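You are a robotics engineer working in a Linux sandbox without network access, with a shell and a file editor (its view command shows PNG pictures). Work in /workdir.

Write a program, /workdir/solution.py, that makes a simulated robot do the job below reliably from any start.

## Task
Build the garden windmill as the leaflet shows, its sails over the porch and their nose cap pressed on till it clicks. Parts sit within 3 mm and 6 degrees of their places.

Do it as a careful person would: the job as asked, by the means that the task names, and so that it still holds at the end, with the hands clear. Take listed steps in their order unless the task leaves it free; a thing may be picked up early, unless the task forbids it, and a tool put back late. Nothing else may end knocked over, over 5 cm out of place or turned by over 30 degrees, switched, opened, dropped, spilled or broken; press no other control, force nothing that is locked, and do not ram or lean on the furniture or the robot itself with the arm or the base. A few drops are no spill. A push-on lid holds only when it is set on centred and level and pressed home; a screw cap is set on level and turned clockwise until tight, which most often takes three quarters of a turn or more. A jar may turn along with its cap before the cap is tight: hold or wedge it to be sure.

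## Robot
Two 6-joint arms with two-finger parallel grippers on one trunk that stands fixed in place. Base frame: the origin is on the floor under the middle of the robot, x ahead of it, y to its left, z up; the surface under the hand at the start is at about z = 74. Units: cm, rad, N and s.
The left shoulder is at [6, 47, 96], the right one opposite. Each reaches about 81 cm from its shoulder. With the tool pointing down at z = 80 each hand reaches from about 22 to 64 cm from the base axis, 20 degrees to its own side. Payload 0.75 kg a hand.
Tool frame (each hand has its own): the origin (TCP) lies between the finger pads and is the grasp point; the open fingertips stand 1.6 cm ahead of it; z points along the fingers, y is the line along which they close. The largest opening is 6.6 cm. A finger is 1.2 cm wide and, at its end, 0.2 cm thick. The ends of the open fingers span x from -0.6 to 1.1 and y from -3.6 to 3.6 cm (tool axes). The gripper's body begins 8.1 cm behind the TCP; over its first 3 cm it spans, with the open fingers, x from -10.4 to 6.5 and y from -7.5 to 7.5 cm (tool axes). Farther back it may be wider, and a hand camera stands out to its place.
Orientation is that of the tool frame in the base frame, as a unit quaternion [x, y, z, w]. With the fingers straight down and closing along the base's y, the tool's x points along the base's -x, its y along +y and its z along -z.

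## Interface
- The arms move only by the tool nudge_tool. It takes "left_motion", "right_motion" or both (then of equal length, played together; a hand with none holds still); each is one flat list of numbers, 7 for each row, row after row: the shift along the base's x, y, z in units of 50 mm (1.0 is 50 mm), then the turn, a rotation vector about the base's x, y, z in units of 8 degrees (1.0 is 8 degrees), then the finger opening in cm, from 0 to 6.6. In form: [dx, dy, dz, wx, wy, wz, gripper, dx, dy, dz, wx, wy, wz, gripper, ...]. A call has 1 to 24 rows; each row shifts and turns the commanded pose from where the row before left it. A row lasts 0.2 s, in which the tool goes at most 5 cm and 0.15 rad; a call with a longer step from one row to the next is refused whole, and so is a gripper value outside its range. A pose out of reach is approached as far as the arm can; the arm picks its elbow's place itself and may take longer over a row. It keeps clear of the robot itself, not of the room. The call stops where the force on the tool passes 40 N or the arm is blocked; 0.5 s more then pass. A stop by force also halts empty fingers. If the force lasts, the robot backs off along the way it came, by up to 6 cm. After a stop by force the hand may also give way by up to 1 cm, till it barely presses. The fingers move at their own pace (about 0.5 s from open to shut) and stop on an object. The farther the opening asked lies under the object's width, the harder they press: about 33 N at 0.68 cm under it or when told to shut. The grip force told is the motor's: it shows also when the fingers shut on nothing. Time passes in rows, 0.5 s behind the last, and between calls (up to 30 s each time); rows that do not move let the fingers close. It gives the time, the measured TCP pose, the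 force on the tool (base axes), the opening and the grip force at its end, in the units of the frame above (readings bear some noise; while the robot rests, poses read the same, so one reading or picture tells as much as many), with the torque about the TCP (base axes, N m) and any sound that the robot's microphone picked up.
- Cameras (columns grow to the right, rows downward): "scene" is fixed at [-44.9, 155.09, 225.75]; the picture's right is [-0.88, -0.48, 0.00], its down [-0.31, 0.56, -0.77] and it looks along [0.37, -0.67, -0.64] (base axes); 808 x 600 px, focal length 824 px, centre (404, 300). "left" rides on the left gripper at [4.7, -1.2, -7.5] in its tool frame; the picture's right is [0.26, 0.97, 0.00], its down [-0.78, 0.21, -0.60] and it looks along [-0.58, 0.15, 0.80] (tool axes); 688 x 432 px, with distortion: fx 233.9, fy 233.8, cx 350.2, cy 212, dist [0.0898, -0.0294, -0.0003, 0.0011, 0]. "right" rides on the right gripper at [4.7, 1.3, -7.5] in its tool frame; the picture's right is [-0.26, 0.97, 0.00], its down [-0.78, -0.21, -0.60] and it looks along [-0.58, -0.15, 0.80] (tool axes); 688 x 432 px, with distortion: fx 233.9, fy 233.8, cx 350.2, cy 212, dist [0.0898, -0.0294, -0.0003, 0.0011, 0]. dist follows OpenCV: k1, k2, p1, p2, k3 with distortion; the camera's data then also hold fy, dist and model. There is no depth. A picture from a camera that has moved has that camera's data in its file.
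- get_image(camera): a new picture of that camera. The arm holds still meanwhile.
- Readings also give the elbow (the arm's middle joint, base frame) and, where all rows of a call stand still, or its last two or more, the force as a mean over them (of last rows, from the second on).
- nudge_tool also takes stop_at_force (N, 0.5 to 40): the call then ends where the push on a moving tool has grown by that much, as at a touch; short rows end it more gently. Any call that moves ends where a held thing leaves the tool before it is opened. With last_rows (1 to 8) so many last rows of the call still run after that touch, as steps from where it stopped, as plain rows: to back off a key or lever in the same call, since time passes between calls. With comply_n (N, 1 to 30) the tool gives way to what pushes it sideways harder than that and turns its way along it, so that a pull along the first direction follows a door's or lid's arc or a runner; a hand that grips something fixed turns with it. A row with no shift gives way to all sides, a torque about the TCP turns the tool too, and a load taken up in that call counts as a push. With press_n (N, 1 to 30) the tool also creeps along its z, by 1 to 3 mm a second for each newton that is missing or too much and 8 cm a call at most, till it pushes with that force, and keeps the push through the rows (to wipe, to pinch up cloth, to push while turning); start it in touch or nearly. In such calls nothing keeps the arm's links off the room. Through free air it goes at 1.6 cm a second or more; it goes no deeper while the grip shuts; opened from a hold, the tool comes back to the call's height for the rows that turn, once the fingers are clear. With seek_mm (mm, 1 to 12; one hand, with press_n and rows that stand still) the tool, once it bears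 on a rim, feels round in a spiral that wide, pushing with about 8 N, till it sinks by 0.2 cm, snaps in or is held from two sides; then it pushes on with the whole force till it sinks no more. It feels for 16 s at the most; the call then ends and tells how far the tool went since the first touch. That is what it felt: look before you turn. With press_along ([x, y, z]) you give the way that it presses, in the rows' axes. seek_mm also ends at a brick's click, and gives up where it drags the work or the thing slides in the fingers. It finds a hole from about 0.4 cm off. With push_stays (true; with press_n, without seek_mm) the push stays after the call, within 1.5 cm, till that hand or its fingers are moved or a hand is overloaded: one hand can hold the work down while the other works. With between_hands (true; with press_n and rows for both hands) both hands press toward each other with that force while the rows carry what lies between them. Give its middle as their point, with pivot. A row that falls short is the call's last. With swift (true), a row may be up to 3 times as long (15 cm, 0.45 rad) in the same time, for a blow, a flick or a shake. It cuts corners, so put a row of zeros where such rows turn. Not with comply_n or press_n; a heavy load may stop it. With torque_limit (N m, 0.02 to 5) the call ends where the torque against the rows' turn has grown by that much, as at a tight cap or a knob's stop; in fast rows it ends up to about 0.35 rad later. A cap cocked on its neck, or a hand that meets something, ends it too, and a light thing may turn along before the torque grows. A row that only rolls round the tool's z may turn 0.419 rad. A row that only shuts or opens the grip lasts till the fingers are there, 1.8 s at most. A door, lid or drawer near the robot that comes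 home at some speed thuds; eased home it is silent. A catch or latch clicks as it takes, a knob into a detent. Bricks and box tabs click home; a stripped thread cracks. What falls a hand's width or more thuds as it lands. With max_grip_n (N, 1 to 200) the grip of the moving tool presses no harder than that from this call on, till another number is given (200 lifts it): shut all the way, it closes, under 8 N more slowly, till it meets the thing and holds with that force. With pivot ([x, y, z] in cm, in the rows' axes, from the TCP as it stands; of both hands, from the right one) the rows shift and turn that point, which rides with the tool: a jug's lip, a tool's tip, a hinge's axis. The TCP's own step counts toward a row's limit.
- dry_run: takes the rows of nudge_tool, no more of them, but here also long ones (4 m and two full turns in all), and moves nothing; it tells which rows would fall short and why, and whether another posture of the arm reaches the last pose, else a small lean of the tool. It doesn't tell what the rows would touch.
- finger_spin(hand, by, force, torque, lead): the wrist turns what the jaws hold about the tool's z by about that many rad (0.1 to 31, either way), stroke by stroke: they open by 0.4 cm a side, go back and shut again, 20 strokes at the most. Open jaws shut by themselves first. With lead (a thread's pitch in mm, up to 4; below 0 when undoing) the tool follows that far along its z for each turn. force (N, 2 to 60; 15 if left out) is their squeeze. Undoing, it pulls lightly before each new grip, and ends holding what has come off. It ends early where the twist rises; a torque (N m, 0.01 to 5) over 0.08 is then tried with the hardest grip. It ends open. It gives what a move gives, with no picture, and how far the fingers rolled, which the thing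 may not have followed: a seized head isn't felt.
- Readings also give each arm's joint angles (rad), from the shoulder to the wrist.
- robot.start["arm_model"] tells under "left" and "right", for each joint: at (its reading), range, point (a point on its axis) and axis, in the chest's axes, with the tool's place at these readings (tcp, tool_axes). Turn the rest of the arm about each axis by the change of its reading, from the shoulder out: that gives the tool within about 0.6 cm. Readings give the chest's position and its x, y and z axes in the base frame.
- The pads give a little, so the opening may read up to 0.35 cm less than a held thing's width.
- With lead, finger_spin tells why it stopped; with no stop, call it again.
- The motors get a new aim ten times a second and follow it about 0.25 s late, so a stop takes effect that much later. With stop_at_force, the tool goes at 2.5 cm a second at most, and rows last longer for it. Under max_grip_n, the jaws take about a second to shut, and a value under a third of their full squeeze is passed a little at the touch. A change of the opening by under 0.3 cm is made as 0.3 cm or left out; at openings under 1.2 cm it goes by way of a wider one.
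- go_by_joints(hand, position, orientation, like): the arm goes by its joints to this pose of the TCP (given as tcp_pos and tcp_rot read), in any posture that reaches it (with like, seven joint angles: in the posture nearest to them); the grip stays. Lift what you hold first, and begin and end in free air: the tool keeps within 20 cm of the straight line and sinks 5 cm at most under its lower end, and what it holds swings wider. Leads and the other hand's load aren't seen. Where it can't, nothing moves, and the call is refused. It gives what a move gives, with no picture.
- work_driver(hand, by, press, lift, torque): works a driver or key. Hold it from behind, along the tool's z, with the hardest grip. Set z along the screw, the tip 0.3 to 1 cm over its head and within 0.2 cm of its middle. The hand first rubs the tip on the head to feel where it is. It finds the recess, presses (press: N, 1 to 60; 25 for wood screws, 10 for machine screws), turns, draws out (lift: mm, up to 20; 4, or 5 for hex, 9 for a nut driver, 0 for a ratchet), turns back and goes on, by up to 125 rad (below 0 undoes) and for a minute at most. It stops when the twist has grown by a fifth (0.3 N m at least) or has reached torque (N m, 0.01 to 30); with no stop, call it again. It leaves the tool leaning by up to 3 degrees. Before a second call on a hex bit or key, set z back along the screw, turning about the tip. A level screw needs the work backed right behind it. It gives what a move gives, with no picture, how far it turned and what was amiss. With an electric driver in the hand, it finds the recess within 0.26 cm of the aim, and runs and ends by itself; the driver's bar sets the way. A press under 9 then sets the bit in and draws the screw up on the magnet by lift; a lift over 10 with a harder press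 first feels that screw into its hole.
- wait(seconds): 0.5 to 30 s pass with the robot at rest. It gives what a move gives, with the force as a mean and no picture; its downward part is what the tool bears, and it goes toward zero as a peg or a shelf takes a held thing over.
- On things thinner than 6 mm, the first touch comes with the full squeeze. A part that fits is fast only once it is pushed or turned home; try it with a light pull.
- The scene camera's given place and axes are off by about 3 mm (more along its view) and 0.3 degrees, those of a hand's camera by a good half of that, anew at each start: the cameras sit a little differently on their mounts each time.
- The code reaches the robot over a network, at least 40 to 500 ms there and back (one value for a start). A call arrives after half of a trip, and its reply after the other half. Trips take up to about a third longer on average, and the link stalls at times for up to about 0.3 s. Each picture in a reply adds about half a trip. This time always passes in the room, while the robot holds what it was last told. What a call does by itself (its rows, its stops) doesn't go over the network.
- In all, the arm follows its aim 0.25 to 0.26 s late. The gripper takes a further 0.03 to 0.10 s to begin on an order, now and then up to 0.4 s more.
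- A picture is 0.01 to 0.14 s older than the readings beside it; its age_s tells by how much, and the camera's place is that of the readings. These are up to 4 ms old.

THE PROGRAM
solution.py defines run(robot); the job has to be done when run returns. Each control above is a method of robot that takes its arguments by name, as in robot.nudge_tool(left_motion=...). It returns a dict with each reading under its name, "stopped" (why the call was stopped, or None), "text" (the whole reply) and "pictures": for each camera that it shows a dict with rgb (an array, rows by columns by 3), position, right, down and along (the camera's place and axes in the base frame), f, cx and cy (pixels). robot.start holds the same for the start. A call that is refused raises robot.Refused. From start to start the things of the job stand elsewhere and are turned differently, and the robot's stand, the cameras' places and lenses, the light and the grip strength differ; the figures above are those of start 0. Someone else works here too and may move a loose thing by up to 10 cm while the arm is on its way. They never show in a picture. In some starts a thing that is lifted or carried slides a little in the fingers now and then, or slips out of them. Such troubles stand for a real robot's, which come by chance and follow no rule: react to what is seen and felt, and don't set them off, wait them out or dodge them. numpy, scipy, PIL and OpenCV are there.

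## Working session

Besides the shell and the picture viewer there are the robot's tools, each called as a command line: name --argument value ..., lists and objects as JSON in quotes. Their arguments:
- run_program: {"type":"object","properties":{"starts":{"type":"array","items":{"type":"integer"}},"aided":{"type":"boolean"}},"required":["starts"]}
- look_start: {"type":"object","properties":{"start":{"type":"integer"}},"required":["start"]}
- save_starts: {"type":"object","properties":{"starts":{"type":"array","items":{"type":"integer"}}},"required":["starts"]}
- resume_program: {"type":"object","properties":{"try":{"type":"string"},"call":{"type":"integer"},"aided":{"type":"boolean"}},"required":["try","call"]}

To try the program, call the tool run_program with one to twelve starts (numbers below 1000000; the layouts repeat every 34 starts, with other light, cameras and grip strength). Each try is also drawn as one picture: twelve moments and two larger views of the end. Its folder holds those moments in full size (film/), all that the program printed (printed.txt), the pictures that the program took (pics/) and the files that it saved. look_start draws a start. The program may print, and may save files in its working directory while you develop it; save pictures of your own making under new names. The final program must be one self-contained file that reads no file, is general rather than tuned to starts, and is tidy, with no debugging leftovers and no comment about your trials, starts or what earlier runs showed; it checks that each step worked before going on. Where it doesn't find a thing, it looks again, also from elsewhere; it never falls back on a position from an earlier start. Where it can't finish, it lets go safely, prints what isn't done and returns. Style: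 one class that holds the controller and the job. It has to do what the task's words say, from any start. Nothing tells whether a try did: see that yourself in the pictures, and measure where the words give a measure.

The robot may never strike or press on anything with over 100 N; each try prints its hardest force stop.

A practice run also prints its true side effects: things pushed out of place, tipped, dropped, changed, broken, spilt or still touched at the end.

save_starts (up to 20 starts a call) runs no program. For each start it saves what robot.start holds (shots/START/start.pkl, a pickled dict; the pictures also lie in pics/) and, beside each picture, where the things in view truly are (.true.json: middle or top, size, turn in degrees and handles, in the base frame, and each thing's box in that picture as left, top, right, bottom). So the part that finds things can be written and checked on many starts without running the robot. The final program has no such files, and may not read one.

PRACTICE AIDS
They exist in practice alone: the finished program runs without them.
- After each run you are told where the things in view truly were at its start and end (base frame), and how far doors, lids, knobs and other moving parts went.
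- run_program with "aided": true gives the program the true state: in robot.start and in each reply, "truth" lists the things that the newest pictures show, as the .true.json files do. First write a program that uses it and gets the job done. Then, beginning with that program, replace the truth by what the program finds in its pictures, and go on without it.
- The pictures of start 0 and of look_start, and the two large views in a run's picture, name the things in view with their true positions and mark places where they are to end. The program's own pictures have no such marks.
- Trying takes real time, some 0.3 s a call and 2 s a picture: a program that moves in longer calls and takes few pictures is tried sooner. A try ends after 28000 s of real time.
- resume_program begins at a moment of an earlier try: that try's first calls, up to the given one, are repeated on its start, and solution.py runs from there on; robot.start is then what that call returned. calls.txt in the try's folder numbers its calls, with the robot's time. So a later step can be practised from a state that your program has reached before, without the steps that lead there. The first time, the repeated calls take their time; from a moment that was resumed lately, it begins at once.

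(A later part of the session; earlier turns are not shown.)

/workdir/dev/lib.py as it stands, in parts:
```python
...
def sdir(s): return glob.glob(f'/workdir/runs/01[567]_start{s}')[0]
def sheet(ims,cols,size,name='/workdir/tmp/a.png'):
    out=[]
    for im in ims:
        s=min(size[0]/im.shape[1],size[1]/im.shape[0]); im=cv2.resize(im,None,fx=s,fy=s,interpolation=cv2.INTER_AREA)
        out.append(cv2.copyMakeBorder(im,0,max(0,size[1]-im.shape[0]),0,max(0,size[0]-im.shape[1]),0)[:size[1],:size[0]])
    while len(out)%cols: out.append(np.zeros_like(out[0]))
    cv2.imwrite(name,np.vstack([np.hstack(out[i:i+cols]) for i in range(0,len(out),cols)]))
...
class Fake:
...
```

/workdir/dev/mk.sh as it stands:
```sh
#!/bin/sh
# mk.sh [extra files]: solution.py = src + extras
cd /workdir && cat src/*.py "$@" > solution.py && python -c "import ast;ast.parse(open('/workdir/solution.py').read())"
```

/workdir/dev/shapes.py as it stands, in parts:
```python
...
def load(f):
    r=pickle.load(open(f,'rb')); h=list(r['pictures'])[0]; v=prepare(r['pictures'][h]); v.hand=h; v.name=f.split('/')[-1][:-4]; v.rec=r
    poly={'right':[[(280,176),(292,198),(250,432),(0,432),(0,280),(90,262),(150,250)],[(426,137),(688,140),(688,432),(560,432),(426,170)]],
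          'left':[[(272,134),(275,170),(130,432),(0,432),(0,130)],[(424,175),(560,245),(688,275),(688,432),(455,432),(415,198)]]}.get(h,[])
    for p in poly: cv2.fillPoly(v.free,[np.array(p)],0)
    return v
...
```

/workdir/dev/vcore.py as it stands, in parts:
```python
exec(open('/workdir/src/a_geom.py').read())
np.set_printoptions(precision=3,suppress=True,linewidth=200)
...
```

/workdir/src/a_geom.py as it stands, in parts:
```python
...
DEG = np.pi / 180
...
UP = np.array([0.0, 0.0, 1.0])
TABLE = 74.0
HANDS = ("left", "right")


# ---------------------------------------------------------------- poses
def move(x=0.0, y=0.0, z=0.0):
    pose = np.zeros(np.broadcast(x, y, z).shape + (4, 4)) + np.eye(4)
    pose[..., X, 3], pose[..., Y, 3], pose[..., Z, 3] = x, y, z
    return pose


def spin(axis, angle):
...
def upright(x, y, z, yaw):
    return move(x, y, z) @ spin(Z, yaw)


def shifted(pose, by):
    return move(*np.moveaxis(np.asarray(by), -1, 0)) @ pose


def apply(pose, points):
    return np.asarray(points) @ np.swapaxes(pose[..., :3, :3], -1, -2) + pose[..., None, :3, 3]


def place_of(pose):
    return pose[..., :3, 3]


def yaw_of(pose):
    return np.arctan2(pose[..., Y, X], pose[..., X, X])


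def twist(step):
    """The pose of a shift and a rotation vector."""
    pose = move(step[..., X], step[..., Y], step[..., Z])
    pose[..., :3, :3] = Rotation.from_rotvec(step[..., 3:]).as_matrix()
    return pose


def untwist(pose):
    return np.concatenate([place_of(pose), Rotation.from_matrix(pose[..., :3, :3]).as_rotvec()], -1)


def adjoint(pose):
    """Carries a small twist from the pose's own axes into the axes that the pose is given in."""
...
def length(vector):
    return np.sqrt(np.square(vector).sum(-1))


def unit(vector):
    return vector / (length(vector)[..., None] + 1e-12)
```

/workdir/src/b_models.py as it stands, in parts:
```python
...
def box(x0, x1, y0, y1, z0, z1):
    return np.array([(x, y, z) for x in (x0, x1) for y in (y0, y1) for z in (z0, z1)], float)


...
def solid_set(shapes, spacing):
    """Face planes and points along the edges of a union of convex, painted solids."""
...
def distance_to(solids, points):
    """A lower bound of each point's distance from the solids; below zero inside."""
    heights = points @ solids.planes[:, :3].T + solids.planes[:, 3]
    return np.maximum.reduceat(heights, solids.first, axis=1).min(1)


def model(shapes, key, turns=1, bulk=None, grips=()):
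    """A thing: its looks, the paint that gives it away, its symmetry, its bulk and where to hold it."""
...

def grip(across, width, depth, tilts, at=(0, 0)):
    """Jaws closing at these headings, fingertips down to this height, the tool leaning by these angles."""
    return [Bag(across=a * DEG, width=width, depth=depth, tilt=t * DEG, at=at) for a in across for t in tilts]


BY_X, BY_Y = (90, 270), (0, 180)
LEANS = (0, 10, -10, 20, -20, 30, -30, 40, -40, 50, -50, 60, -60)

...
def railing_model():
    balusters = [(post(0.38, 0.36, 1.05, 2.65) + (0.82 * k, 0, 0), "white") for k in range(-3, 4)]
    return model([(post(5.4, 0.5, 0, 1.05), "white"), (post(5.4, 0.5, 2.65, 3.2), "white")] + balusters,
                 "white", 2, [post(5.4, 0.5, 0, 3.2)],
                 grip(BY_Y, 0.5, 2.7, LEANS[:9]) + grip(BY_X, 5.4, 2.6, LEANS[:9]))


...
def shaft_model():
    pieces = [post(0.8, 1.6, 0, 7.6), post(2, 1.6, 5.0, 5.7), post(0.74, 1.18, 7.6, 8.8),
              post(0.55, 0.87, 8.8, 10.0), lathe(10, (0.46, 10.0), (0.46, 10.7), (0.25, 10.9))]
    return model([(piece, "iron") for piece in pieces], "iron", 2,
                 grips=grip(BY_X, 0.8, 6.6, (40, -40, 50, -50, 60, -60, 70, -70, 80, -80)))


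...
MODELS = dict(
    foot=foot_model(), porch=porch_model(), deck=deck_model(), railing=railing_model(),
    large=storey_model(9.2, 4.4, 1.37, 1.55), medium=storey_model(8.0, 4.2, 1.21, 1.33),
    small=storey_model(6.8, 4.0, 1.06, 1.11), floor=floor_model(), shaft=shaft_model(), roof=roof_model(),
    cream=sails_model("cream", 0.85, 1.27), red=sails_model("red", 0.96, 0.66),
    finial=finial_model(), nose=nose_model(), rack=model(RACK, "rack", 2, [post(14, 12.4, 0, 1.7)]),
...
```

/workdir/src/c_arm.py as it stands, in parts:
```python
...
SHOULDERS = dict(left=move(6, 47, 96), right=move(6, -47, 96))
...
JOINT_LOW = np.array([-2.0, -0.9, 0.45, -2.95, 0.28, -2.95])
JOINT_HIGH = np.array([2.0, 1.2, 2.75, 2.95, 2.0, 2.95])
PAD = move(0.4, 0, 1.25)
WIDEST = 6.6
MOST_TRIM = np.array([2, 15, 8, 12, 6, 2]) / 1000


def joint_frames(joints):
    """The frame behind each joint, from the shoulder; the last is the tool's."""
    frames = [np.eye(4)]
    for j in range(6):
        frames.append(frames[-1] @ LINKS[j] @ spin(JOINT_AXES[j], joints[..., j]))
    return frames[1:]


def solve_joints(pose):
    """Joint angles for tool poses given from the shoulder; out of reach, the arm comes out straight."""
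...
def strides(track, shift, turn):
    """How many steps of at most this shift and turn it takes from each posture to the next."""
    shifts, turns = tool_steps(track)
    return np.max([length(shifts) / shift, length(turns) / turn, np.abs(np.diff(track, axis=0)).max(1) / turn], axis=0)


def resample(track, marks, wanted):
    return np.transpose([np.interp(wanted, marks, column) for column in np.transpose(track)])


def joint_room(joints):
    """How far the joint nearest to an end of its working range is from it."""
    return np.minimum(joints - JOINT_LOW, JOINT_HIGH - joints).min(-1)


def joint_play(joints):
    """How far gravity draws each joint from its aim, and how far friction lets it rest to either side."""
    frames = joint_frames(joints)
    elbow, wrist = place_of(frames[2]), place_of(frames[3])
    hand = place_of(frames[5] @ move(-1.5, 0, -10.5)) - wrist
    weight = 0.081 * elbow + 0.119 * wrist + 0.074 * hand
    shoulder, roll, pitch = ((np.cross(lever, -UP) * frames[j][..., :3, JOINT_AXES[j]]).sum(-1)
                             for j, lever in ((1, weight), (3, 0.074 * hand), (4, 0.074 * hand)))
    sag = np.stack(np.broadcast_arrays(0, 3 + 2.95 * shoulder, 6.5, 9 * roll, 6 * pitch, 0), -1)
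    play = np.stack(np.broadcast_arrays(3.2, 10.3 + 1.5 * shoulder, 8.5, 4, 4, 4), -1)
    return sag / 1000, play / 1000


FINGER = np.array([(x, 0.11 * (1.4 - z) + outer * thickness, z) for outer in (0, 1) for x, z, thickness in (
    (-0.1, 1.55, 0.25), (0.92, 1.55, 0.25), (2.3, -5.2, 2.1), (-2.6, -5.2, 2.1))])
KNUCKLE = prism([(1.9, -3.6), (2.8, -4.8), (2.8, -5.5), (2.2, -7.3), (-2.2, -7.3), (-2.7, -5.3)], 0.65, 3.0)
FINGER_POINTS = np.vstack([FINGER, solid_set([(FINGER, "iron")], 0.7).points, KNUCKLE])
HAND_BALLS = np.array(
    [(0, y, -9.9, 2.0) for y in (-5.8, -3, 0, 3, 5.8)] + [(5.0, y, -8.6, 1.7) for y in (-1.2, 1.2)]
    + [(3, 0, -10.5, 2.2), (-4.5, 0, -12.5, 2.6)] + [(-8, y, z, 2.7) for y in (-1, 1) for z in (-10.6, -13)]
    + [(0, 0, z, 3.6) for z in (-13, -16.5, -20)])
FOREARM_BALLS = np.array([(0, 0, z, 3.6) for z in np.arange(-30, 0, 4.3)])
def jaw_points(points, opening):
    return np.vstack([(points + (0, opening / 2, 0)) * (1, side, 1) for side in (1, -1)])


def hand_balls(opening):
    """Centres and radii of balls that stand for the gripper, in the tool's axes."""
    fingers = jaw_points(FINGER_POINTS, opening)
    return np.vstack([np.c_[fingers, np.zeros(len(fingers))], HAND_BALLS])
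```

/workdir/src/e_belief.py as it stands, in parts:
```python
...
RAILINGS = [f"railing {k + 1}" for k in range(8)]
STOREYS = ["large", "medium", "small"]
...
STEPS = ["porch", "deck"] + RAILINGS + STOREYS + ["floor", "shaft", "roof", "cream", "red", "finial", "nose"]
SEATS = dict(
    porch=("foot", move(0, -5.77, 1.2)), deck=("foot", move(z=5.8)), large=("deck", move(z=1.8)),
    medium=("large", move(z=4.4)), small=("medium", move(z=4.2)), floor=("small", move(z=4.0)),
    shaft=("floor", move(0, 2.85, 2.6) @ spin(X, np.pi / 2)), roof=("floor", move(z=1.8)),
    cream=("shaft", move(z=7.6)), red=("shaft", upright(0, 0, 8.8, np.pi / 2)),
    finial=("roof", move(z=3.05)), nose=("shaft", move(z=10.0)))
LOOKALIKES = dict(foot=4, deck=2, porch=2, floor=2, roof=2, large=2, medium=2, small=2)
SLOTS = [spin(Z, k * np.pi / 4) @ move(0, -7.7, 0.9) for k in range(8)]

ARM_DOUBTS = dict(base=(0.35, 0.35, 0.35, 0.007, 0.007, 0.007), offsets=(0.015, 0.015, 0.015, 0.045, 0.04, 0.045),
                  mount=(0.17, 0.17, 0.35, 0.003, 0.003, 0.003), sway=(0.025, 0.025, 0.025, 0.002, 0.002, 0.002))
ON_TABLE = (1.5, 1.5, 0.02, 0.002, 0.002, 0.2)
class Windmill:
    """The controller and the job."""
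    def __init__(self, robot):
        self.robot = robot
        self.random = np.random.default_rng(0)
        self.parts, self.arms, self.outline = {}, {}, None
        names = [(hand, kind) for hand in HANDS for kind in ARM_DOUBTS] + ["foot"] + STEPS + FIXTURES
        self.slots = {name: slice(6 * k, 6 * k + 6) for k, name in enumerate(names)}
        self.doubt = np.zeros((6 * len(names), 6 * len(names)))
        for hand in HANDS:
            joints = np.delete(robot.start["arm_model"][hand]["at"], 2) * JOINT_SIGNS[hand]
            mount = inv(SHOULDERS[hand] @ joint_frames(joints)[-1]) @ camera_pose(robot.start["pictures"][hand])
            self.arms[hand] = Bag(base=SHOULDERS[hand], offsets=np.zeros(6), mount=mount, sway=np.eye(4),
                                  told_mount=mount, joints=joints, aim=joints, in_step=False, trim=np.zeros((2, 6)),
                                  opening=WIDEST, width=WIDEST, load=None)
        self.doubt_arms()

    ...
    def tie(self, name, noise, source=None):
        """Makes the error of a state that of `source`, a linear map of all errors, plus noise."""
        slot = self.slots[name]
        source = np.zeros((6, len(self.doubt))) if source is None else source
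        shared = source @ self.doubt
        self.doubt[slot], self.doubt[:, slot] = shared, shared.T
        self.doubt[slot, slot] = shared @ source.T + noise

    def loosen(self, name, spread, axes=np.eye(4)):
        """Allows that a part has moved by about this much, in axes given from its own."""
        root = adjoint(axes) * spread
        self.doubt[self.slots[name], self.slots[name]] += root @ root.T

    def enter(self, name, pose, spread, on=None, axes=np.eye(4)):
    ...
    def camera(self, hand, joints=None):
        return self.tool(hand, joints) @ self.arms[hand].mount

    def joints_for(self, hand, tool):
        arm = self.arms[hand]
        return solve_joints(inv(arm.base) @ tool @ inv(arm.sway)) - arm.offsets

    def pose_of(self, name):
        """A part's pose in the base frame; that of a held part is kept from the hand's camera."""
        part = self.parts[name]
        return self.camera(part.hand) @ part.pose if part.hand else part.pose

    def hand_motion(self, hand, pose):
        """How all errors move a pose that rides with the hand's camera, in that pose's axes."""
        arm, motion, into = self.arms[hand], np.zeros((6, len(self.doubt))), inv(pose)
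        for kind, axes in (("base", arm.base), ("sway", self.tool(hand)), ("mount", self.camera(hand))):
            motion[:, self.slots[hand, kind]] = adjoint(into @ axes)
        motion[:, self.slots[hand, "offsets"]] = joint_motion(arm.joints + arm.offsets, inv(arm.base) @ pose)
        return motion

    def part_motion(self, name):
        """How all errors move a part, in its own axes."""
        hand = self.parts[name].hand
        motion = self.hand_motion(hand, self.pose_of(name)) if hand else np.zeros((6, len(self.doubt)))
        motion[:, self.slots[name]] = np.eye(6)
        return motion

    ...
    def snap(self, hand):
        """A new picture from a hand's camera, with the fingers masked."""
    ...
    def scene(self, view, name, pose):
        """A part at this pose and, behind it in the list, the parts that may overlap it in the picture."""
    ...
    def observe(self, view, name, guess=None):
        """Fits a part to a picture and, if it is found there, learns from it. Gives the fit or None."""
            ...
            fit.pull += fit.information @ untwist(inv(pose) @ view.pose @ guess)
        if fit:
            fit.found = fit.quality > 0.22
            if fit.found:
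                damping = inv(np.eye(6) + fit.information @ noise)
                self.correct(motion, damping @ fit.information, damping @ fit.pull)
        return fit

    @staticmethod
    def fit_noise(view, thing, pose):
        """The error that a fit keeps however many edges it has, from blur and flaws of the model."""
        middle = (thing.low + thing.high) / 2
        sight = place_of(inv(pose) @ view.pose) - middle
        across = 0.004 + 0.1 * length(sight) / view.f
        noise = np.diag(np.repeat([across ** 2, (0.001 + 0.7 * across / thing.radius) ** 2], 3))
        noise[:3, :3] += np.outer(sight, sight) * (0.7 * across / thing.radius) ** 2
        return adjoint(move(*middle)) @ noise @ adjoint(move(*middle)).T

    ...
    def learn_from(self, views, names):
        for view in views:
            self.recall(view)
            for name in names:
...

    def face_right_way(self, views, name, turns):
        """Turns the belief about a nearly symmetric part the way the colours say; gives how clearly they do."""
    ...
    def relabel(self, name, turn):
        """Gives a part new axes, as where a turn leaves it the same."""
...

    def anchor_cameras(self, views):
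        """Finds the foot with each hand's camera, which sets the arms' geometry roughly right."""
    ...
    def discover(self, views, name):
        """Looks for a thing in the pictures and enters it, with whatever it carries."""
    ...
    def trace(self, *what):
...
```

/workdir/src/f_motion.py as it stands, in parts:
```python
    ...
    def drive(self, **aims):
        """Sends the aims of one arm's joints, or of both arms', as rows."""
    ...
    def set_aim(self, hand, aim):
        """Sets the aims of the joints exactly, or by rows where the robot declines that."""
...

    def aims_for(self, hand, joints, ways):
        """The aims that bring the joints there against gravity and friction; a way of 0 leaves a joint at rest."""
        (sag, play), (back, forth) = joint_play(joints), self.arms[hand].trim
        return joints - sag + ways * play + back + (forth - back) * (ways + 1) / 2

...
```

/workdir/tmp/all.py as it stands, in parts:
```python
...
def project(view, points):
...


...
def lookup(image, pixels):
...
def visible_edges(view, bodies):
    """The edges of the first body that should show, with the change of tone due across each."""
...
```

```bash
cd /workdir && cat > tmp/p.py <<'EOF'
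import pickle,numpy as np,glob
np.set_printoptions(precision=2,suppress=True,linewidth=200)
L=np.array(pickle.load(open(sorted(glob.glob('runs/*/log.pkl'))[-1],'rb'))).reshape(4,-1,10,9)
for m in range(L.shape[1]):
    print('mode',m,'sd',*[(L[i,m,:,:3].std(0)*10) for i in range(4)],'mean',*[(L[i,m,:,:3].mean(0)*10).round(1) for i in range(4)],'jsd',(L[:,m,:,3:].std(1).mean(0)*1000).round(1))
print((L[:,3,:,3:].mean(1)*1000).round(1))
EOF
python tmp/p.py
```

```text
mode 0 sd [0.42 0.22 0.3 ] [0.47 0.2  1.26] [0.34 0.29 0.36] [0.41 0.27 0.25] mean [ 0.1 -0.1  0.2] [-0. -0.  0.] [-0.  -0.2  0.2] [-0.2  0.8 -0.2] jsd [0.9 1.3 2.6 2.5 2.8 2. ]
mode 1 sd [0.12 0.24 0.27] [0.19 0.14 0.26] [0.22 0.16 0.13] [0.25 0.33 0.32] mean [-0.4 -0.3  0. ] [-0.5 -0.2 -0. ] [-0.  -0.3  0. ] [-0.   1.  -0.3] jsd [0.9 1.7 2.7 2.2 3.5 2.9]
mode 2 sd [0.29 0.25 0.25] [0.52 0.26 1.66] [0.32 0.21 0.13] [0.28 0.25 0.19] mean [ 0.1 -0.2 -0.1] [-0.2 -0.2 -1.3] [-0.3 -0.1 -0.1] [-0.2  0.7 -0.4] jsd [1.  2.  3.3 3.3 3.7 2.7]
mode 3 sd [0.16 0.25 0.23] [0.38 0.26 0.26] [0.23 0.21 0.25] [0.3  0.23 0.2 ] mean [-0.6 -0.1 -0.1] [-0.5 -0.3 -0.1] [-0.2  0.1 -0.1] [-0.1  0.8 -0.4] jsd [0.9 1.8 3.  2.3 3.2 2.8]
mode 4 sd [0.6  0.39 0.92] [0.55 0.58 1.49] [0.64 0.55 0.71] [0.8  0.55 0.74] mean [-0.2 -0.1  0.1] [0.  0.1 0.2] [-0.  -0.   0.1] [-0.5  1.1 -0.2] jsd [1.4 2.6 4.3 3.1 3.2 3.3]
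mode 5 sd [0.78 0.53 1.28] [0.56 0.53 0.71] [0.65 0.54 0.6 ] [0.56 0.52 0.74] mean [-0.6 -0.1  1. ] [-0.4 -0.1 -0.8] [-0.   0.1  0.6] [-0.4  1.3 -0.1] jsd [1.4 2.7 4.2 2.8 3.8 3.1]
mode 6 sd [0.86 0.63 1.25] [0.78 0.6  1.99] [0.54 0.37 0.42] [0.4  0.68 0.46] mean [-0.4 -0.4  1.1] [-0.4  0.5  1.8] [-0.   0.4  0.1] [0.1 1.5 0.1] jsd [1.4 2.3 3.5 3.2 3.4 2.7]
[[ 0.3 -0.4  0.5  2.2 -0.8  0.1]
 [ 0.8  3.2 -6.2 -0.6  4.8 -0.1]
 [-0.8  1.2 -0.6 -2.1  3.3  0.9]
 [-0.4  0.2  2.4  2.3 -0.4 -4.4]]
```

```bash
cd /workdir
python - <<'EOF'
p='/workdir/src/b_models.py'; s=open(p).read()
s=s.replace('''    return [Bag(across=a * DEG, width=width, depth=depth, tilt=t * DEG, at=at) for a in across for t in tilts]
''','''    return [Bag(pose=upright(*at, depth + 0.3 * np.cos(t) + 0.5 * abs(np.sin(t)), a * DEG) @ spin(Y, np.pi + t) @ inv(PAD),
                width=width, opening=min(width + spare, WIDEST), cost=cost + (abs(t) - abs(tilts[0]) * DEG) ** 2)
            for a in across for t in np.multiply(tilts, DEG)]
''')
s=s.replace("def grip(across, width, depth, tilts, at=(0, 0)):","def grip(across, width, depth, tilts, at=(0, 0), spare=1.4, cost=0.0):")
s=s.replace("BY_X, BY_Y = (90, 270), (0, 180)\n","PAD = move(0.4, 0, 1.25)\nWIDEST = 6.6\nBY_X, BY_Y = (90, 270), (0, 180)\n")
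s=s.replace("grip(BY_X, 5.4, 2.6, LEANS[:9])","grip(BY_X, 5.4, 2.6, LEANS[:9], spare=0.8, cost=0.5)")
s=s.replace("(40, -40, 50, -50, 60, -60, 70, -70, 80, -80)","(50, -50, 40, -40, 60, -60, 70, -70, 30, -30)")
open(p,'w').write(s)
p='/workdir/src/c_arm.py'; s=open(p).read()
s=s.replace("PAD = move(0.4, 0, 1.25)\nWIDEST = 6.6\nMOST_TRIM = np.array([2, 15, 8, 12, 6, 2]) / 1000\n","PARKED = np.array([0.0, -0.45, 1.9, 0.0, 1.2, 0.0])\nPLATFORM = solid_set([(box(-25, 17, -62, 62, 70, 83.3), \"iron\")]\n                     + [(box(-2, 14, y - 8, y + 8, 83, 101), \"iron\") for y in (47, -47)], 50)\n")
a=s.index("FINGER_POINTS =")
s=s[:a]+'''FINGER_POINTS = np.vstack([FINGER, solid_set([(FINGER, "iron")], 0.7).points, KNUCKLE,
                           np.linspace(FINGER[4:6].mean(0), FINGER[6:].mean(0), 8)])
'''+s[s.index("HAND_BALLS = "):s.index("def hand_balls")]+'''def hand_balls(opening):
    """Centres and radii of balls that stand for the gripper and a margin round it, in the tool's axes."""
    fingers = jaw_points(FINGER_POINTS, opening)
    return np.vstack([np.c_[fingers, 0.06 * (1.55 - fingers[:, Z])], HAND_BALLS + (0, 0, 0, 0.5)])


def load_balls(thing, pose):
    points, middle = np.vstack([thing.bulk.corners, thing.bulk.points]), (thing.low + thing.high) / 2
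    points = np.vstack([points, middle + (points[::3] - middle) * (0.5, 0.5, 1)])
    return np.c_[apply(pose, points), np.zeros(len(points))]


def gaps(centres, radii, obstacles, far=3.0):
    """For each set of balls, how near it comes to a (solids, pose) of the list; at most `far`."""
    gap = np.full(len(centres), far)
    low, high = centres - (radii + far)[:, None], centres + (radii + far)[:, None]
    lowest, highest = low.min(1), high.max(1)
    for solids, pose in obstacles:
        corners = apply(pose, solids.corners)
        sets = np.flatnonzero(((highest > corners.min(0)) & (lowest < corners.max(0))).all(-1))
        rows, balls = np.nonzero(((high[sets] > corners.min(0)) & (low[sets] < corners.max(0))).all(-1))
        if len(rows):
            np.minimum.at(gap, sets[rows], distance_to(solids, apply(inv(pose), centres[sets[rows], balls])) - radii[balls])
    return gap
'''
s=s.replace('''def joint_play(joints):
    """How far gravity draws each joint from its aim, and how far friction lets it rest to either side."""''','''def aims_for(joints, ways):
    """The aims that bring the joints there against gravity and friction; a way of 0 leaves a joint at rest."""''')
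s=s.replace("    return sag / 1000, play / 1000\n","    return joints + (ways * play - sag) / 1000\n")
open(p,'w').write(s)
p='/workdir/src/e_belief.py'; s=open(p).read()
s=s.replace("in_step=False, trim=np.zeros((2, 6)),","in_step=False, parked=False,")
s=s.replace('''SLOTS = [''','''RIMS = dict(porch=[0.6], railing=[0.6], deck=[1.4], large=[1.4], medium=[1.4], small=[1.4], floor=[1.4], shaft=[0.8],
            roof=[1.6, 0.8], cream=[3.3, 2.4, 1.2], red=[2.1, 1.2], finial=[1.05], nose=[0.9])
LEADING = dict(shaft=move(0, -0.8, 4) @ spin(X, -np.pi / 2))
SLOTS = [''')
s=s.replace("self.parts, self.arms, self.outline = {}, {}, None","self.parts, self.arms, self.seats, self.outline = {}, {}, dict(SEATS), None")
s=s.replace('''        """Allows that a part has moved by about this much, in axes given from its own."""
        root = adjoint(axes) * spread
        self.doubt[self.slots[name], self.slots[name]] += root @ root.T
''','''        """Allows that a part, with what rests on it, has moved by about this much, in axes given from its own."""
        root = np.zeros((len(self.doubt), 6))
        for other in self.pile(name):
            root[self.slots[other]] = adjoint(inv(self.pose_of(other)) @ self.pose_of(name) @ axes) * spread
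        self.doubt += root @ root.T

    def pile(self, name):
        """A part and all that rests on it."""
        return [name] + [top for other, part in self.parts.items() if part.on == name for top in self.pile(other)]

    def pass_to(self, name, hand):
        """Takes a part to ride with this hand from now on, or with none."""
        part, pose, motion = self.parts[name], self.pose_of(name), self.part_motion(name)
        self.arms[hand or part.hand].load = hand and name
        if hand:
            pose, motion, part.on = inv(self.camera(hand)) @ pose, motion - self.hand_motion(hand, pose), None
        part.pose, part.hand = pose, hand
        self.tie(name, 0, motion)
''')
s=s.replace('''    @staticmethod
    def fit_noise''','''    def look(self, hand):
        """Takes a picture and learns from every part in it, the largest first."""
        view, sizes = self.snap(hand), {}
        for name, part in self.parts.items():
            corners = apply(inv(view.pose) @ self.pose_of(name), part.model.bulk.points)
            pixels = project(view, corners)
            pixels = pixels[lookup(view.free, pixels) > 0]
            if len(pixels) > 2 and name != "leaflet" and length(corners).min() < 45:
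                sizes[name] = length(np.ptp(pixels, axis=0))
        view.fits = {name: self.observe(view, name) for name in sorted(sizes, key=sizes.get, reverse=True)}
        view.found = [name for name, fit in view.fits.items() if fit and fit.found]
        return view

    @staticmethod
    def fit_noise''')
open(p,'w').write(s)

p='/workdir/src/f_motion.py'; s=open(p).read()
s=s[:s.index("    def aims_for")]+'''    def set_jaws(self, hand, opening):
        arm = self.arms[hand]
        if opening != arm.opening:
            arm.opening = opening
            self.drive(**{hand: [arm.aim]})

    def posture(self, hand, tool):
        joints = self.joints_for(hand, tool)
        if np.min(joint_room(joints)) < -0.1:
            raise RuntimeError("a pose is out of reach")
        return joints

    def follow(self, hand, postures, pace):
        """Goes through these postures at so many cm a row, starting and ending gently."""
        arm = self.arms[hand]
        if not arm.in_step:
            self.set_aim(hand, aims_for(arm.joints, 0))
        track = np.vstack([arm.joints, postures])
        marks = np.cumsum(np.r_[0, strides(track, pace, 0.13) + 1e-9])
        speeds = np.ones(int(marks[-1]) + 2)
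        speeds[[0, -1]] = 0.5
        track = resample(track, marks, np.cumsum(np.r_[0, speeds]) * marks[-1] / speeds.sum())
        ways = np.clip(np.diff(track, axis=0) / 0.0005, -1, 1)
        arm.parked = False
        return self.drive(**{hand: aims_for(track, np.vstack([0.8 * ways[0], ways]))})

    def glide(self, hand, tool, pace=1.0):
        """Takes the tool straight to this pose."""
        start = self.tool(hand) @ PAD
        way = start @ twist(np.linspace(0, untwist(inv(start) @ tool @ PAD), 13)[1:]) @ inv(PAD)
        return self.follow(hand, self.posture(hand, way), pace)

    def edge_to(self, hand, joints, straight=False):
        """A short, exact move. To go straight after a turn of direction, it first takes up the friction."""
        start = self.arms[hand].joints
        ways = np.clip((joints - start) / 0.001, -1, 1)
        if straight:
            self.set_aim(hand, aims_for(start, 0.7 * ways))
        return self.set_aim(hand, aims_for(joints, ways))

    def poise(self, hand, tool, back):
        """Brings the tool exactly to a pose in free air, every joint coming from the side that `back` lies on."""
        goal = self.posture(hand, tool)
        away = self.posture(hand, shifted(tool, back)) - goal
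        self.edge_to(hand, goal + np.copysign(np.maximum(np.abs(away), RUN_UP), away))
        self.edge_to(hand, goal)

'''
open(p,'w').write(s)
p='/workdir/src/c_arm.py'; s=open(p).read()
s=s.replace("PARKED =","RUN_UP = np.array([4, 8, 10, 10, 10, 10]) / 1000\nPARKED =")
open(p,'w').write(s)
EOF
cat > src/g_plan.py <<'EOF'
    # ------------------------------------------------------------ planning

    def obstacles(self, but=()):
        return [(part.model.bulk, self.pose_of(name)) for name, part in self.parts.items() if name not in but]

    def arm_balls(self, hand, postures, balls):
        """Centres, for each posture, and radii of the forearm's balls and of these, which ride with the tool."""
        arm = self.arms[hand]
        frames = joint_frames(postures + arm.offsets)
        centres = [apply(arm.base @ frames[j], some[:, :3]) for j, some in ((3, FOREARM_BALLS), (5, balls))]
        return np.concatenate(centres, -2), np.r_[FOREARM_BALLS[:, 3], balls[:, 3]]

    def clearance(self, hand, postures, balls, obstacles):
        """For each posture, how near the arm comes to the obstacles, the table or the rest of the robot."""
        centres, radii = self.arm_balls(hand, postures, balls)
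        gap = np.minimum(gaps(centres, radii, obstacles + [(PLATFORM, np.eye(4))]), (centres[..., Z] - radii).min(1) - TABLE)
        other = self.arms[OTHER[hand]]
        theirs, sizes = self.arm_balls(OTHER[hand], other.joints, np.vstack([HAND_BALLS, finger_balls(other.width)]))
        for centre, size in zip(theirs, sizes):
            near = length(centres[:, -1] - centre) < 35
            gap[near] = np.minimum(gap[near], (length(centres[near] - centre) - radii).min(1) - size - 0.5)
        return gap

    def body(self, hand):
        """The balls that stand for a hand and what it holds."""
        arm = self.arms[hand]
        if not arm.load:
            return hand_balls(max(arm.width, arm.opening))
        return np.vstack([hand_balls(arm.width), load_balls(self.parts[arm.load].model, self.hold(hand))])

    def hold(self, hand):
        """The pose of the held part in the tool's axes."""
        return self.arms[hand].mount @ self.parts[self.arms[hand].load].pose

    def route(self, hand, goal):
        """Postures that lead to the goal well clear of everything."""
        arm = self.arms[hand]
        balls, obstacles = self.body(hand), self.obstacles([arm.load])
        ends = np.array([arm.joints, goal])
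        tools, least = self.tool(hand, ends), self.clearance(hand, ends, balls, obstacles)
        rises = sorted(np.ndindex(5, 5), key=sum)
        for attempt in range(400):
            shifts = np.outer(np.array([0, 4, 9, 16, 25])[list(rises[attempt % len(rises)])], UP)
            shifts += self.random.normal(size=(2, 3)) * min(attempt // len(rises), 4) * (3, 3, 1)
            detours = np.clip(self.joints_for(hand, shifted(tools, shifts)), JOINT_LOW, JOINT_HIGH)
            track = np.vstack([ends[0], np.where(shifts.any(1)[:, None], detours, ends), ends[1]])
            track = resample(track, np.arange(4), np.linspace(0, 3, 25))
            marks = np.cumsum(np.r_[0, strides(track, 1, 0.07) + 1e-9])
            gone = np.linspace(0, marks[-1], int(marks[-1]) + 2)
            track = resample(track, marks, gone)
            needed = np.minimum(1.8, np.minimum(least[0] + 0.25 * gone, least[1] + 0.25 * gone[::-1]) - 0.3)
            if all((self.clearance(hand, track[some], balls, obstacles) > needed[some]).all()
                   for some in (np.s_[1::6], np.s_[:])):
                return track
        raise RuntimeError("there is no clear way")

    def travel(self, hand, goal, pace=3.5):
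        self.follow(hand, self.route(hand, goal), pace)

    def park(self, hand):
        if not self.arms[hand].parked:
            self.travel(hand, PARKED)
            self.arms[hand].parked = True

    def strain(self, hand, tools, out):
        """The cost of holding these tool poses and of leaving them by `out`; infinite beyond the joints' range."""
        stations = np.array([tools, shifted(tools, out), drawn_back(tools, out, STAND_OFF)])
        room = joint_room(self.joints_for(hand, stations)).min(0)
        return np.where(room > 0.02, 1.5 * np.exp(-np.abs(room) / 0.15), np.inf)

    def has_room(self, hand, grip, thing, pose, out, obstacles):
        """Whether the open hand can come to this grip on a thing at this pose, and leave it."""
        tools = drawn_back(pose @ grip.pose, out, np.array([0, 0.4, 1])[:, None] * STAND_OFF)
        return self.clearance(hand, self.joints_for(hand, tools), hand_balls(grip.opening),
                              obstacles + [(thing.bulk, pose)]).min() > 0.1

    def choose(self, name, goals, out, costs=0, source=None, obstacles=None):
        """The best hand, grip and goal for taking a part to one of these poses, or None."""
        thing, options = self.parts[name].model, []
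        source = self.pose_of(name) if source is None else source
        obstacles = self.obstacles([name]) if obstacles is None else obstacles
        holds = np.array([grip.pose for grip in thing.grips])
        for hand in HANDS:
            taking = self.strain(hand, source @ holds, LIFT * UP) + [grip.cost for grip in thing.grips]
            usable = np.flatnonzero(np.isfinite(taking))
            total = taking[usable] + self.strain(hand, goals[:, None] @ holds[usable], out) + np.reshape(costs, (-1, 1))
            options += [(total[k, g], hand, k, usable[g]) for k, g in np.argwhere(np.isfinite(total))]
        free = {}
        for cost, hand, k, g in sorted(options):
            if (hand, g) not in free:
                free[hand, g] = self.has_room(hand, thing.grips[g], thing, source, UP, obstacles)
            if free[hand, g] and self.has_room(hand, thing.grips[g], thing, goals[k], out, obstacles):
                return Bag(cost=cost, hand=hand, grip=thing.grips[g], number=k)

EOF
cat > src/h_job.py <<'EOF'
    # ------------------------------------------------------------ handling parts

    def survey(self):
        """Pictures of the whole table from both hands."""
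        views = []
        for x, y, heading, pitch in OUTLOOKS:
            for hand, side in zip(HANDS, (1, -1)):
                tool = upright(x, side * y, 106, side * heading * DEG) @ spin(Y, np.pi - pitch * DEG)
                self.travel(hand, solve_joints(inv(SHOULDERS[hand]) @ tool))
                views.append(self.snap(hand))
        return views

    def take_stock(self):
        views = self.survey()
        self.anchor_cameras(views)
        for name in SEARCH_ORDER:
            self.discover(views, name)
        self.learn_from(views, [name for name in self.parts if name != "leaflet"])
        for name, turns in LOOKALIKES.items():
            self.face_right_way(views, name, turns)

    def seat_of(self, name):
        base, seat = self.seats[name]
        return self.pose_of(base) @ seat

    def entry(self, name):
        """Axes at the end of a part's way into its seat; z points back along that way."""
        return self.seat_of(name) @ LEADING.get(name, np.eye(4))

    def off_seat(self, name):
        """The twist by which a part lies off its seat, in the axes of its entry."""
        return untwist(inv(self.entry(name)) @ self.pose_of(name) @ LEADING.get(name, np.eye(4)))

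    def over_seat(self, hand, height, aside=(0, 0)):
        """The tool's pose that holds its part so far out from the seat."""
        name = self.arms[hand].load
        return shifted(self.seat_of(name), self.entry(name)[:3, :3] @ (*aside, height)) @ inv(self.hold(hand))

    def check_load(self, hand, spread):
        """Sees how the part lies in the fingers now."""
        name = self.arms[hand].load
        for scale in (spread, 0.3):
            self.loosen(name, scale * np.array([1, 0.3, 1, 0.15, 0.5, 0.15]), inv(self.hold(hand)) @ PAD)
            if name in self.look(hand).found:
                return
        raise RuntimeError(f"the {name} is not in the hand")

    def pick(self, name, hand, grip):
        arm, part = self.arms[hand], self.parts[name]
        self.park(OTHER[hand])
        arm.opening = WIDEST
        self.travel(hand, self.posture(hand, drawn_back(self.pose_of(name) @ grip.pose, UP, STAND_OFF)))
        self.loosen(name, (0.05, 0.05, 0.01, 0.002, 0.002, 0.01))
        if name not in self.look(hand).found:
            raise RuntimeError(f"the {name} is not where it was")
        arm.opening = grip.opening
        self.glide(hand, drawn_back(self.pose_of(name) @ grip.pose, UP, 1.0))
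        self.edge_to(hand, self.posture(hand, self.pose_of(name) @ grip.pose))
        self.look(hand)
        self.trace("at grip", untwist(inv(self.pose_of(name) @ grip.pose @ PAD) @ self.tool(hand) @ PAD))
        self.set_jaws(hand, 0)
        if abs(arm.width - grip.width + 0.1) > 0.3:
            raise RuntimeError(f"the jaws missed the {name}")
        base = part.on
        self.pass_to(name, hand)
        if base:
            self.loosen(base, (0.1, 0.1, 0.005, 0.001, 0.001, 0.015))
        self.glide(hand, shifted(self.tool(hand), LIFT * UP), 0.7)
        self.check_load(hand, 0.12)
        self.trace("held", arm.width, untwist(inv(PAD) @ self.hold(hand) @ grip.pose @ PAD))

    def thread(self, hand, rim, free):
        """Taps the held part on a rim, each time where the opening most likely is, till it goes in."""
        name, bias = self.arms[hand].load, np.zeros(2)
        guesses = self.random.normal(size=(500, 2)) * self.random.choice([0.04, 0.04, 0.08, 0.14], (500, 1))
        guesses[0] = 0
        weights = np.ones(len(guesses))
        for tap in range(30):
            spot = guesses[(fits_in(guesses[:, None] - guesses, 0.025) @ weights).argmax() * (tap > 0)]
            for _ in range(3):
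                if free:
                    self.poise(hand, self.over_seat(hand, rim + 0.2, spot + bias), 0.5 * self.entry(name)[:3, Z])
                else:
                    self.edge_to(hand, self.posture(hand, self.over_seat(hand, rim + 0.2, spot + bias)), tap > 0)
                if tap % 4 == 0:
                    self.check_load(hand, 0.02)
                miss = self.off_seat(name)[:2] - spot
                bias -= 0.5 * miss
                self.trace("hover", spot, self.off_seat(name))
                if not free or np.abs(miss).max() < 0.04:
                    break
            self.edge_to(hand, self.posture(hand, self.over_seat(hand, rim - 0.5, spot + bias)))
            off = self.off_seat(name)
            self.trace("tap", rim, off)
            if off[Z] < rim - 0.22:
                return off[:2] + bias
            weights *= 1 - 0.9 * fits_in(guesses - off[:2], 0.015)
        raise RuntimeError(f"the {name} does not go in")

    def let_go(self, hand, grip, out):
        name = self.arms[hand].load
        self.pass_to(name, None)
        self.set_jaws(hand, grip.opening)
        self.glide(hand, drawn_back(self.tool(hand), out, STAND_OFF))
        self.loosen(name, (0.07, 0.07, 0.07, 0.02, 0.02, 0.02))
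        self.set_jaws(hand, WIDEST)
        return name in self.look(hand).found

    def mount(self, name):
        part, rims = self.parts[name], RIMS[name.split()[0]]
        turns = spin(Z, np.arange(part.model.turns) * 2 * np.pi / part.model.turns)
        out = self.entry(name)[:3, Z]
        plan = self.choose(name, self.seat_of(name) @ turns, out * (rims[0] + 2))
        if not plan:
            raise RuntimeError(f"no hand can take the {name} to its place")
        hand = plan.hand
        self.trace("plan", name, hand, plan.cost, plan.grip.width, plan.grip.pose[Z, X])
        self.pick(name, hand, plan.grip)
        self.relabel(name, inv(turns[plan.number]))
        self.travel(hand, self.posture(hand, self.over_seat(hand, rims[0] + 2)), 2.5)
        self.check_load(hand, 0.05)
        self.glide(hand, self.over_seat(hand, rims[0] + 1))
        for rim in rims:
            spot = self.thread(hand, rim, rim == rims[0])
        self.edge_to(hand, self.posture(hand, self.over_seat(hand, -0.2, spot)))
        self.trace("home", self.off_seat(name))
        seen = self.let_go(hand, plan.grip, out)
        self.trace("left", name, seen, self.off_seat(name))
        part.on, part.seated = self.seats[name][0], True

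EOF
python - <<'EOF'
p='/workdir/src/c_arm.py'; s=open(p).read()
s=s.replace('''def load_balls''','''def finger_balls(opening):
    """A few balls that enclose the fingers."""
    return np.array([(0, side * (opening / 2 + y), z, radius) for side in (1, -1)
                     for y, z, radius in ((0.2, 0.6, 1.2), (0.8, -2, 2), (1.6, -5.5, 2.9))])


def drawn_back(tools, out, distance):
    """Tool poses moved midway between this direction and their own way back."""
    return shifted(tools, distance * unit(unit(out) - tools[..., :3, Z]))


def fits_in(offsets, blur):
    """The chance that a part goes into its opening when it is this far off."""
    return (0.5 - 0.5 * np.tanh((np.abs(offsets) - 0.05) / blur)).prod(-1)


def load_balls''')+"\n\n"
open(p,'w').write(s)
p='/workdir/src/e_belief.py'; s=open(p).read()
s=s.replace('''
ARM_DOUBTS = ''','''SEARCH_ORDER = ["red", "leaflet", "deck", "rack", "cream", "floor", *STOREYS, "roof", "block", "porch", "finial", "nose"]
OUTLOOKS = ((30, 13, -15, -5), (40, 13, -15, 4), (50, 14, -18, 17), (52, 38, -15, 15), (42, 42, -15, 3), (30, 42, -15, -5))
STAND_OFF = 3.5
LIFT = 3.5

ARM_DOUBTS = ''',1)
open(p,'w').write(s)
p='/workdir/src/a_geom.py'; s=open(p).read()
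s=s.replace('HANDS = ("left", "right")\n','HANDS = ("left", "right")\nOTHER = dict(left="right", right="left")\n')
open(p,'w').write(s)
EOF
cat > dev/plan0.py <<'EOF'
from lib import *
L=pickle.load(open('/workdir/tmp/layouts.pkl','rb'))
def world(s):
    w=Windmill(Fake(s)); P,w.outline=L[s]
    for n,(p,on) in P.items(): w.parts[n]=Bag(model=MODELS[n.split()[0]],pose=p,hand=None,on=on,seated=False)
    for h in HANDS: w.arms[h].joints=PARKED
    return w
if __name__=='__main__':
  for s in range(34):
    w=world(s); t=time.time(); out=[]
    for k,n in enumerate(RAILINGS): w.seats[n]=('deck',SLOTS[k])
    for n in STEPS:
        m=w.parts[n].model
        if n not in w.parts: continue
        turns=spin(Z,np.arange(m.turns)*2*np.pi/m.turns)
        p=w.choose(n,w.seat_of(n)@turns,w.entry(n)[:3,Z]*(RIMS[n.split()[0]][0]+2))
        out.append(p.hand[0]+str(min(9,int(p.cost*3))) if p else '--'); w.parts[n].pose=w.seat_of(n)
        if 'nose' not in w.parts and n=='finial': break
    print('%2d'%s,place_of(w.pose_of('foot'))[:2].round(),'%4d'%(yaw_of(w.pose_of('foot'))/DEG),*out,round(time.time()-t,1))
EOF
cd dev && python plan0.py
```

```text
 0 [48. -4.]  -92 l4 l2 l1 l1 r2 -- r2 l2 l0 l1 l2 l2 l2 -- r0 r1 r0 r0 r1 0.3
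 1 [56.  0.]   18 -- l2 r1 r4 -- l5 l1 r1 l2 r2 -- l2 l2 -- -- -- r1 -- r2 r1 0.1
 2 [53.  4.]  -79 -- l1 l0 l2 r5 -- l7 -- l0 l0 l1 l1 l1 -- r2 -- r1 -- -- r0 0.3
 3 [ 55. -17.]   68 -- -- r2 -- r3 r1 r4 r1 -- -- -- -- -- r1 -- -- -- -- r0 -- 0.2
 4 [60. -8.]   88 -- -- -- -- -- r5 -- -- -- -- -- -- -- r3 -- r5 -- -- r2 -- 0.1
 5 [53.  4.] -101 l3 l1 l0 l1 l2 -- -- l1 l0 l0 l1 l1 l1 l4 -- l3 r1 -- -- r0 0.3
 6 [56. -9.] -163 -- -- r3 -- r2 -- r3 -- -- l5 -- l6 -- -- -- -- -- -- r1 l0 0.1
 7 [48.  3.]  -74 l1 l0 l1 l2 -- -- l1 l0 l0 l0 l0 l0 l1 r2 r0 r3 r0 r2 l1 r0 0.2
 8 [57.  4.]  -18 r4 l2 l3 -- -- l3 l1 l1 l1 l1 l1 l3 l1 -- r0 -- r0 r2 -- r0 0.1
 9 [42.  3.] -158 -- l0 l0 l0 l0 l0 r2 l4 l0 l0 l0 l0 l0 -- -- r3 -- -- r1 -- 0.2
10 [ 43. -12.] -101 r0 -- r1 r2 r0 r3 r0 r2 r0 r2 l4 l4 l4 r0 r0 r2 r0 r0 r0 r5 0.5
11 [ 51. -17.] -102 r0 -- r1 r0 r1 r0 r1 -- r2 r1 -- -- -- r2 r0 r1 r0 r0 r0 -- 0.3
12 [57.  0.]  108 -- l3 -- l2 l2 l3 l1 l3 r2 -- l2 l2 l2 r4 -- -- -- -- r2 -- 0.1
13 [51. -6.]  153 -- l3 l2 l2 l3 l1 -- -- r3 -- l3 l2 l2 r1 -- r1 -- -- r1 l1 0.4
14 [52. -4.]  -98 l2 l4 l1 l2 -- r4 -- l2 l1 -- l5 l3 l3 r3 r0 r3 r0 r1 r2 r4 0.2
15 [56. -4.]   12 -- l5 r3 -- -- l2 l2 -- l1 -- l4 l3 l4 -- -- -- r0 r1 r2 r0 0.1
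16 [50. -6.]  172 -- l7 l1 r1 l1 r1 -- r2 -- l2 l5 l3 l4 r1 -- r1 -- -- r1 l1 0.1
17 [59. -9.]   58 -- -- r4 -- -- -- r2 -- r1 r6 l6 l5 -- -- -- -- -- -- r1 -- 0.1
18 [50. -6.]  -74 r0 l2 r1 r3 r1 r2 -- l2 l2 l2 l2 l2 l2 r1 -- -- r0 -- l3 r0 0.9
19 [43.  8.]   61 -- l0 l2 l0 l0 l0 l0 l0 l0 l1 l0 l0 l1 -- -- -- r6 -- r2 -- 0.1
20 [46. -1.]   22 -- l1 l3 -- l1 l0 l0 l0 -- -- l0 l1 l1 -- r0 r5 r0 r1 r1 r0 0.2
21 [54. -6.]  -93 -- -- r1 r0 r1 r1 -- l4 l2 r1 -- -- -- r2 r0 r2 r0 r0 r3 r0 0.2
22 [62. -9.]  -80 r1 -- r3 -- r3 -- -- -- r6 r6 -- -- -- r3 r0 r4 r0 r0 -- r0 0.4
23 [42. -2.]  160 -- l0 l0 l0 l0 l1 r2 -- r1 l1 l0 l0 l1 r1 -- r3 -- -- r0 l0 0.2
24 [ 62. -12.]  105 -- -- -- -- r2 r1 r1 r0 r1 r3 -- -- r3 r3 -- r2 -- -- r1 -- 0.1
25 [44. -6.]  -90 -- l1 l0 l2 r2 -- r1 l1 l0 l0 l1 l1 l1 r1 r2 r2 r1 -- r0 r0 0.2
26 [55.  2.]  -80 r4 l2 l1 l2 -- -- -- l6 l1 l2 l2 l2 l2 -- r1 -- r0 -- -- r2 0.1
27 [55. -4.]  118 -- l3 -- l2 r5 l3 r3 -- r2 r7 l2 l3 l2 r3 -- -- -- -- r1 -- 0.2
28 [ 36. -11.]    1 r1 l1 r2 -- r1 l1 l0 l0 r1 l2 l1 l1 l1 r2 r0 r1 r0 r1 r0 r0 0.2
29 [ 54. -14.] -162 -- -- r2 r0 r2 r0 r4 r1 -- -- -- -- -- -- -- r4 r4 -- r1 l1 0.2
30 [46. -9.] -102 r1 l7 l1 l2 r1 -- r1 l2 l1 r5 l6 l3 l3 -- r0 -- r0 r0 r0 r0 0.3
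31 [52. -9.] -179 -- -- l3 r3 l3 r3 -- -- -- l4 l8 -- -- r1 -- r1 -- -- r1 l0 0.2
32 [50.  5.]  106 -- l0 l1 l0 l0 l0 l0 l1 r2 -- l0 l0 l1 -- -- -- -- -- r2 -- 0.1
33 [50. -2.]  -71 r0 l1 l1 l3 r1 r4 l3 l1 l0 l0 l1 l1 l1 r1 r0 r1 r0 -- r2 r0 0.3
```

```bash
cd /workdir && cat > dev/debug.py <<'EOF'

# ---- dev harness
import pickle, time, os, traceback
np.set_printoptions(precision=2, suppress=True, linewidth=220)
class Counted:
    def __init__(s, r, n=0): s.r, s.n, s.start, s.Refused, s.last = r, n, r.start, r.Refused, r.start
    def __getattr__(s, k):
        def f(**kw):
            s.n += 1
            out = getattr(s.r, k)(**kw)
            if k != 'get_image': s.last = out
            for l in out['text'].split('\n'):
                if k != 'get_image' and not l.startswith(('time', 'left_', 'right_', 'chest')): log('NOTE', l[:160])
            return out
        return f
LOG = open('log.txt', 'w'); R = None
def log(*a):
    print(R.n if R else 0, *[('%.2f' % x if isinstance(x, float) else x) for x in a], file=LOG, flush=True)
Windmill.trace = lambda s, *a: log(*a)
_look, _snap = Windmill.look, Windmill.snap
def look(w, hand, *a, **k):
    v = _look(w, hand, *a, **k); v.pose = w.camera(hand)
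    pts = [(n, visible_edges(v, w.scene(v, n, w.pose_of(n))).pixels.astype(np.float32), f.quality) for n, f in v.fits.items() if f]
    pickle.dump(dict(pts=pts, pose=v.pose, f=v.f, centre=v.centre, light=v.light, hand=hand, arm=w.arms[hand], free=cv2.imencode('.png', v.free)[1],
                     parts={n: w.pose_of(n) for n in w.parts}), open('v%04d.pkl' % R.n, 'wb'))
    log('  look', hand, ' '.join('%s:%d' % (n[:3] + n[8:], f.quality * 100) for n, f in v.fits.items() if f))
    return v
def snap(w, hand):
    v = _snap(w, hand); cv2.imwrite('v%04d.jpg' % R.n, v.rgb[..., ::-1], [cv2.IMWRITE_JPEG_QUALITY, 95, cv2.IMWRITE_JPEG_SAMPLING_FACTOR, cv2.IMWRITE_JPEG_SAMPLING_FACTOR_444]); return v
Windmill.look, Windmill.snap = look, snap
def save(w, tag):
    d = {k: v for k, v in vars(w).items() if k != 'robot'}
    d['parts'] = {n: Bag(**{**vars(p), 'model': None}) for n, p in w.parts.items()}
    pickle.dump((R.n, d), open('state%04d.pkl' % R.n, 'wb')); log('=====', tag, 'cpu', round(time.process_time()))
def begin(robot, resume=None):
    global R
    R = Counted(robot)
    if not resume: return Windmill(R)
    w = Windmill.__new__(Windmill); R.n, d = pickle.load(open(resume, 'rb')); vars(w).update(d); w.robot = R
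    for n, p in w.parts.items(): p.model = MODELS[n.split()[0]]
    return w
EOF
cat > dev/show.py <<'EOF'
import cv2,numpy as np,pickle,sys,glob,os
# show.py run cols scale crop|- calls...   (call with suffix r = raw)
run,cols,sc,crop=sys.argv[1],int(sys.argv[2]),float(sys.argv[3]),sys.argv[4]
box=np.array([0,0,688,432] if crop=='-' else [190,40,510,300] if crop=='c' else list(map(int,crop.split(','))))
ims=[]
for a in sys.argv[5:]:
    if '_' in a: run=a; continue
    f='/workdir/runs/%s/v%04d'%(run.replace('_','_start'),int(a.rstrip('r')))
    im=cv2.resize(cv2.imread(f+'.jpg')[box[1]:box[3],box[0]:box[2]],None,fx=sc,fy=sc,interpolation=cv2.INTER_CUBIC if sc>1 else cv2.INTER_AREA)
    if os.path.exists(f+'.pkl') and a[-1]!='r':
        for n,uv,q in pickle.load(open(f+'.pkl','rb'))['pts']:
            for p in (uv-box[:2]+.5)*sc-.5: cv2.circle(im,tuple(int(round(v*16)) for v in p),10 if sc<1.5 else 14,(255,255,0) if q>.22 else (255,0,255),-1,cv2.LINE_AA,4)
    cv2.putText(im,run[4:]+':'+a,(3,16),0,.6,(0,255,0),2); ims.append(im)
while len(ims)%cols: ims.append(ims[0]*0)
cv2.imwrite('/workdir/tmp/a.png',np.vstack([np.hstack(ims[i:i+cols]) for i in range(0,len(ims),cols)]))
EOF
cat > tmp/exp.py <<'EOF'

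def run(robot):
    w=begin(robot); w.take_stock()
    for k,n in enumerate(RAILINGS): w.seats[n]=('deck',SLOTS[k])
    for n in ['porch','deck','railing 5','railing 6','large','medium','small','floor','shaft','roof']:
        save(w,n)
        try: w.mount(n)
        except Exception as e: log(traceback.format_exc()); break
    save(w,'end')
EOF
dev/mk.sh dev/debug.py tmp/exp.py; df -h /workdir | tail -1
```

```text
/dev/vda        252G  2.9G   79G   4% /
```

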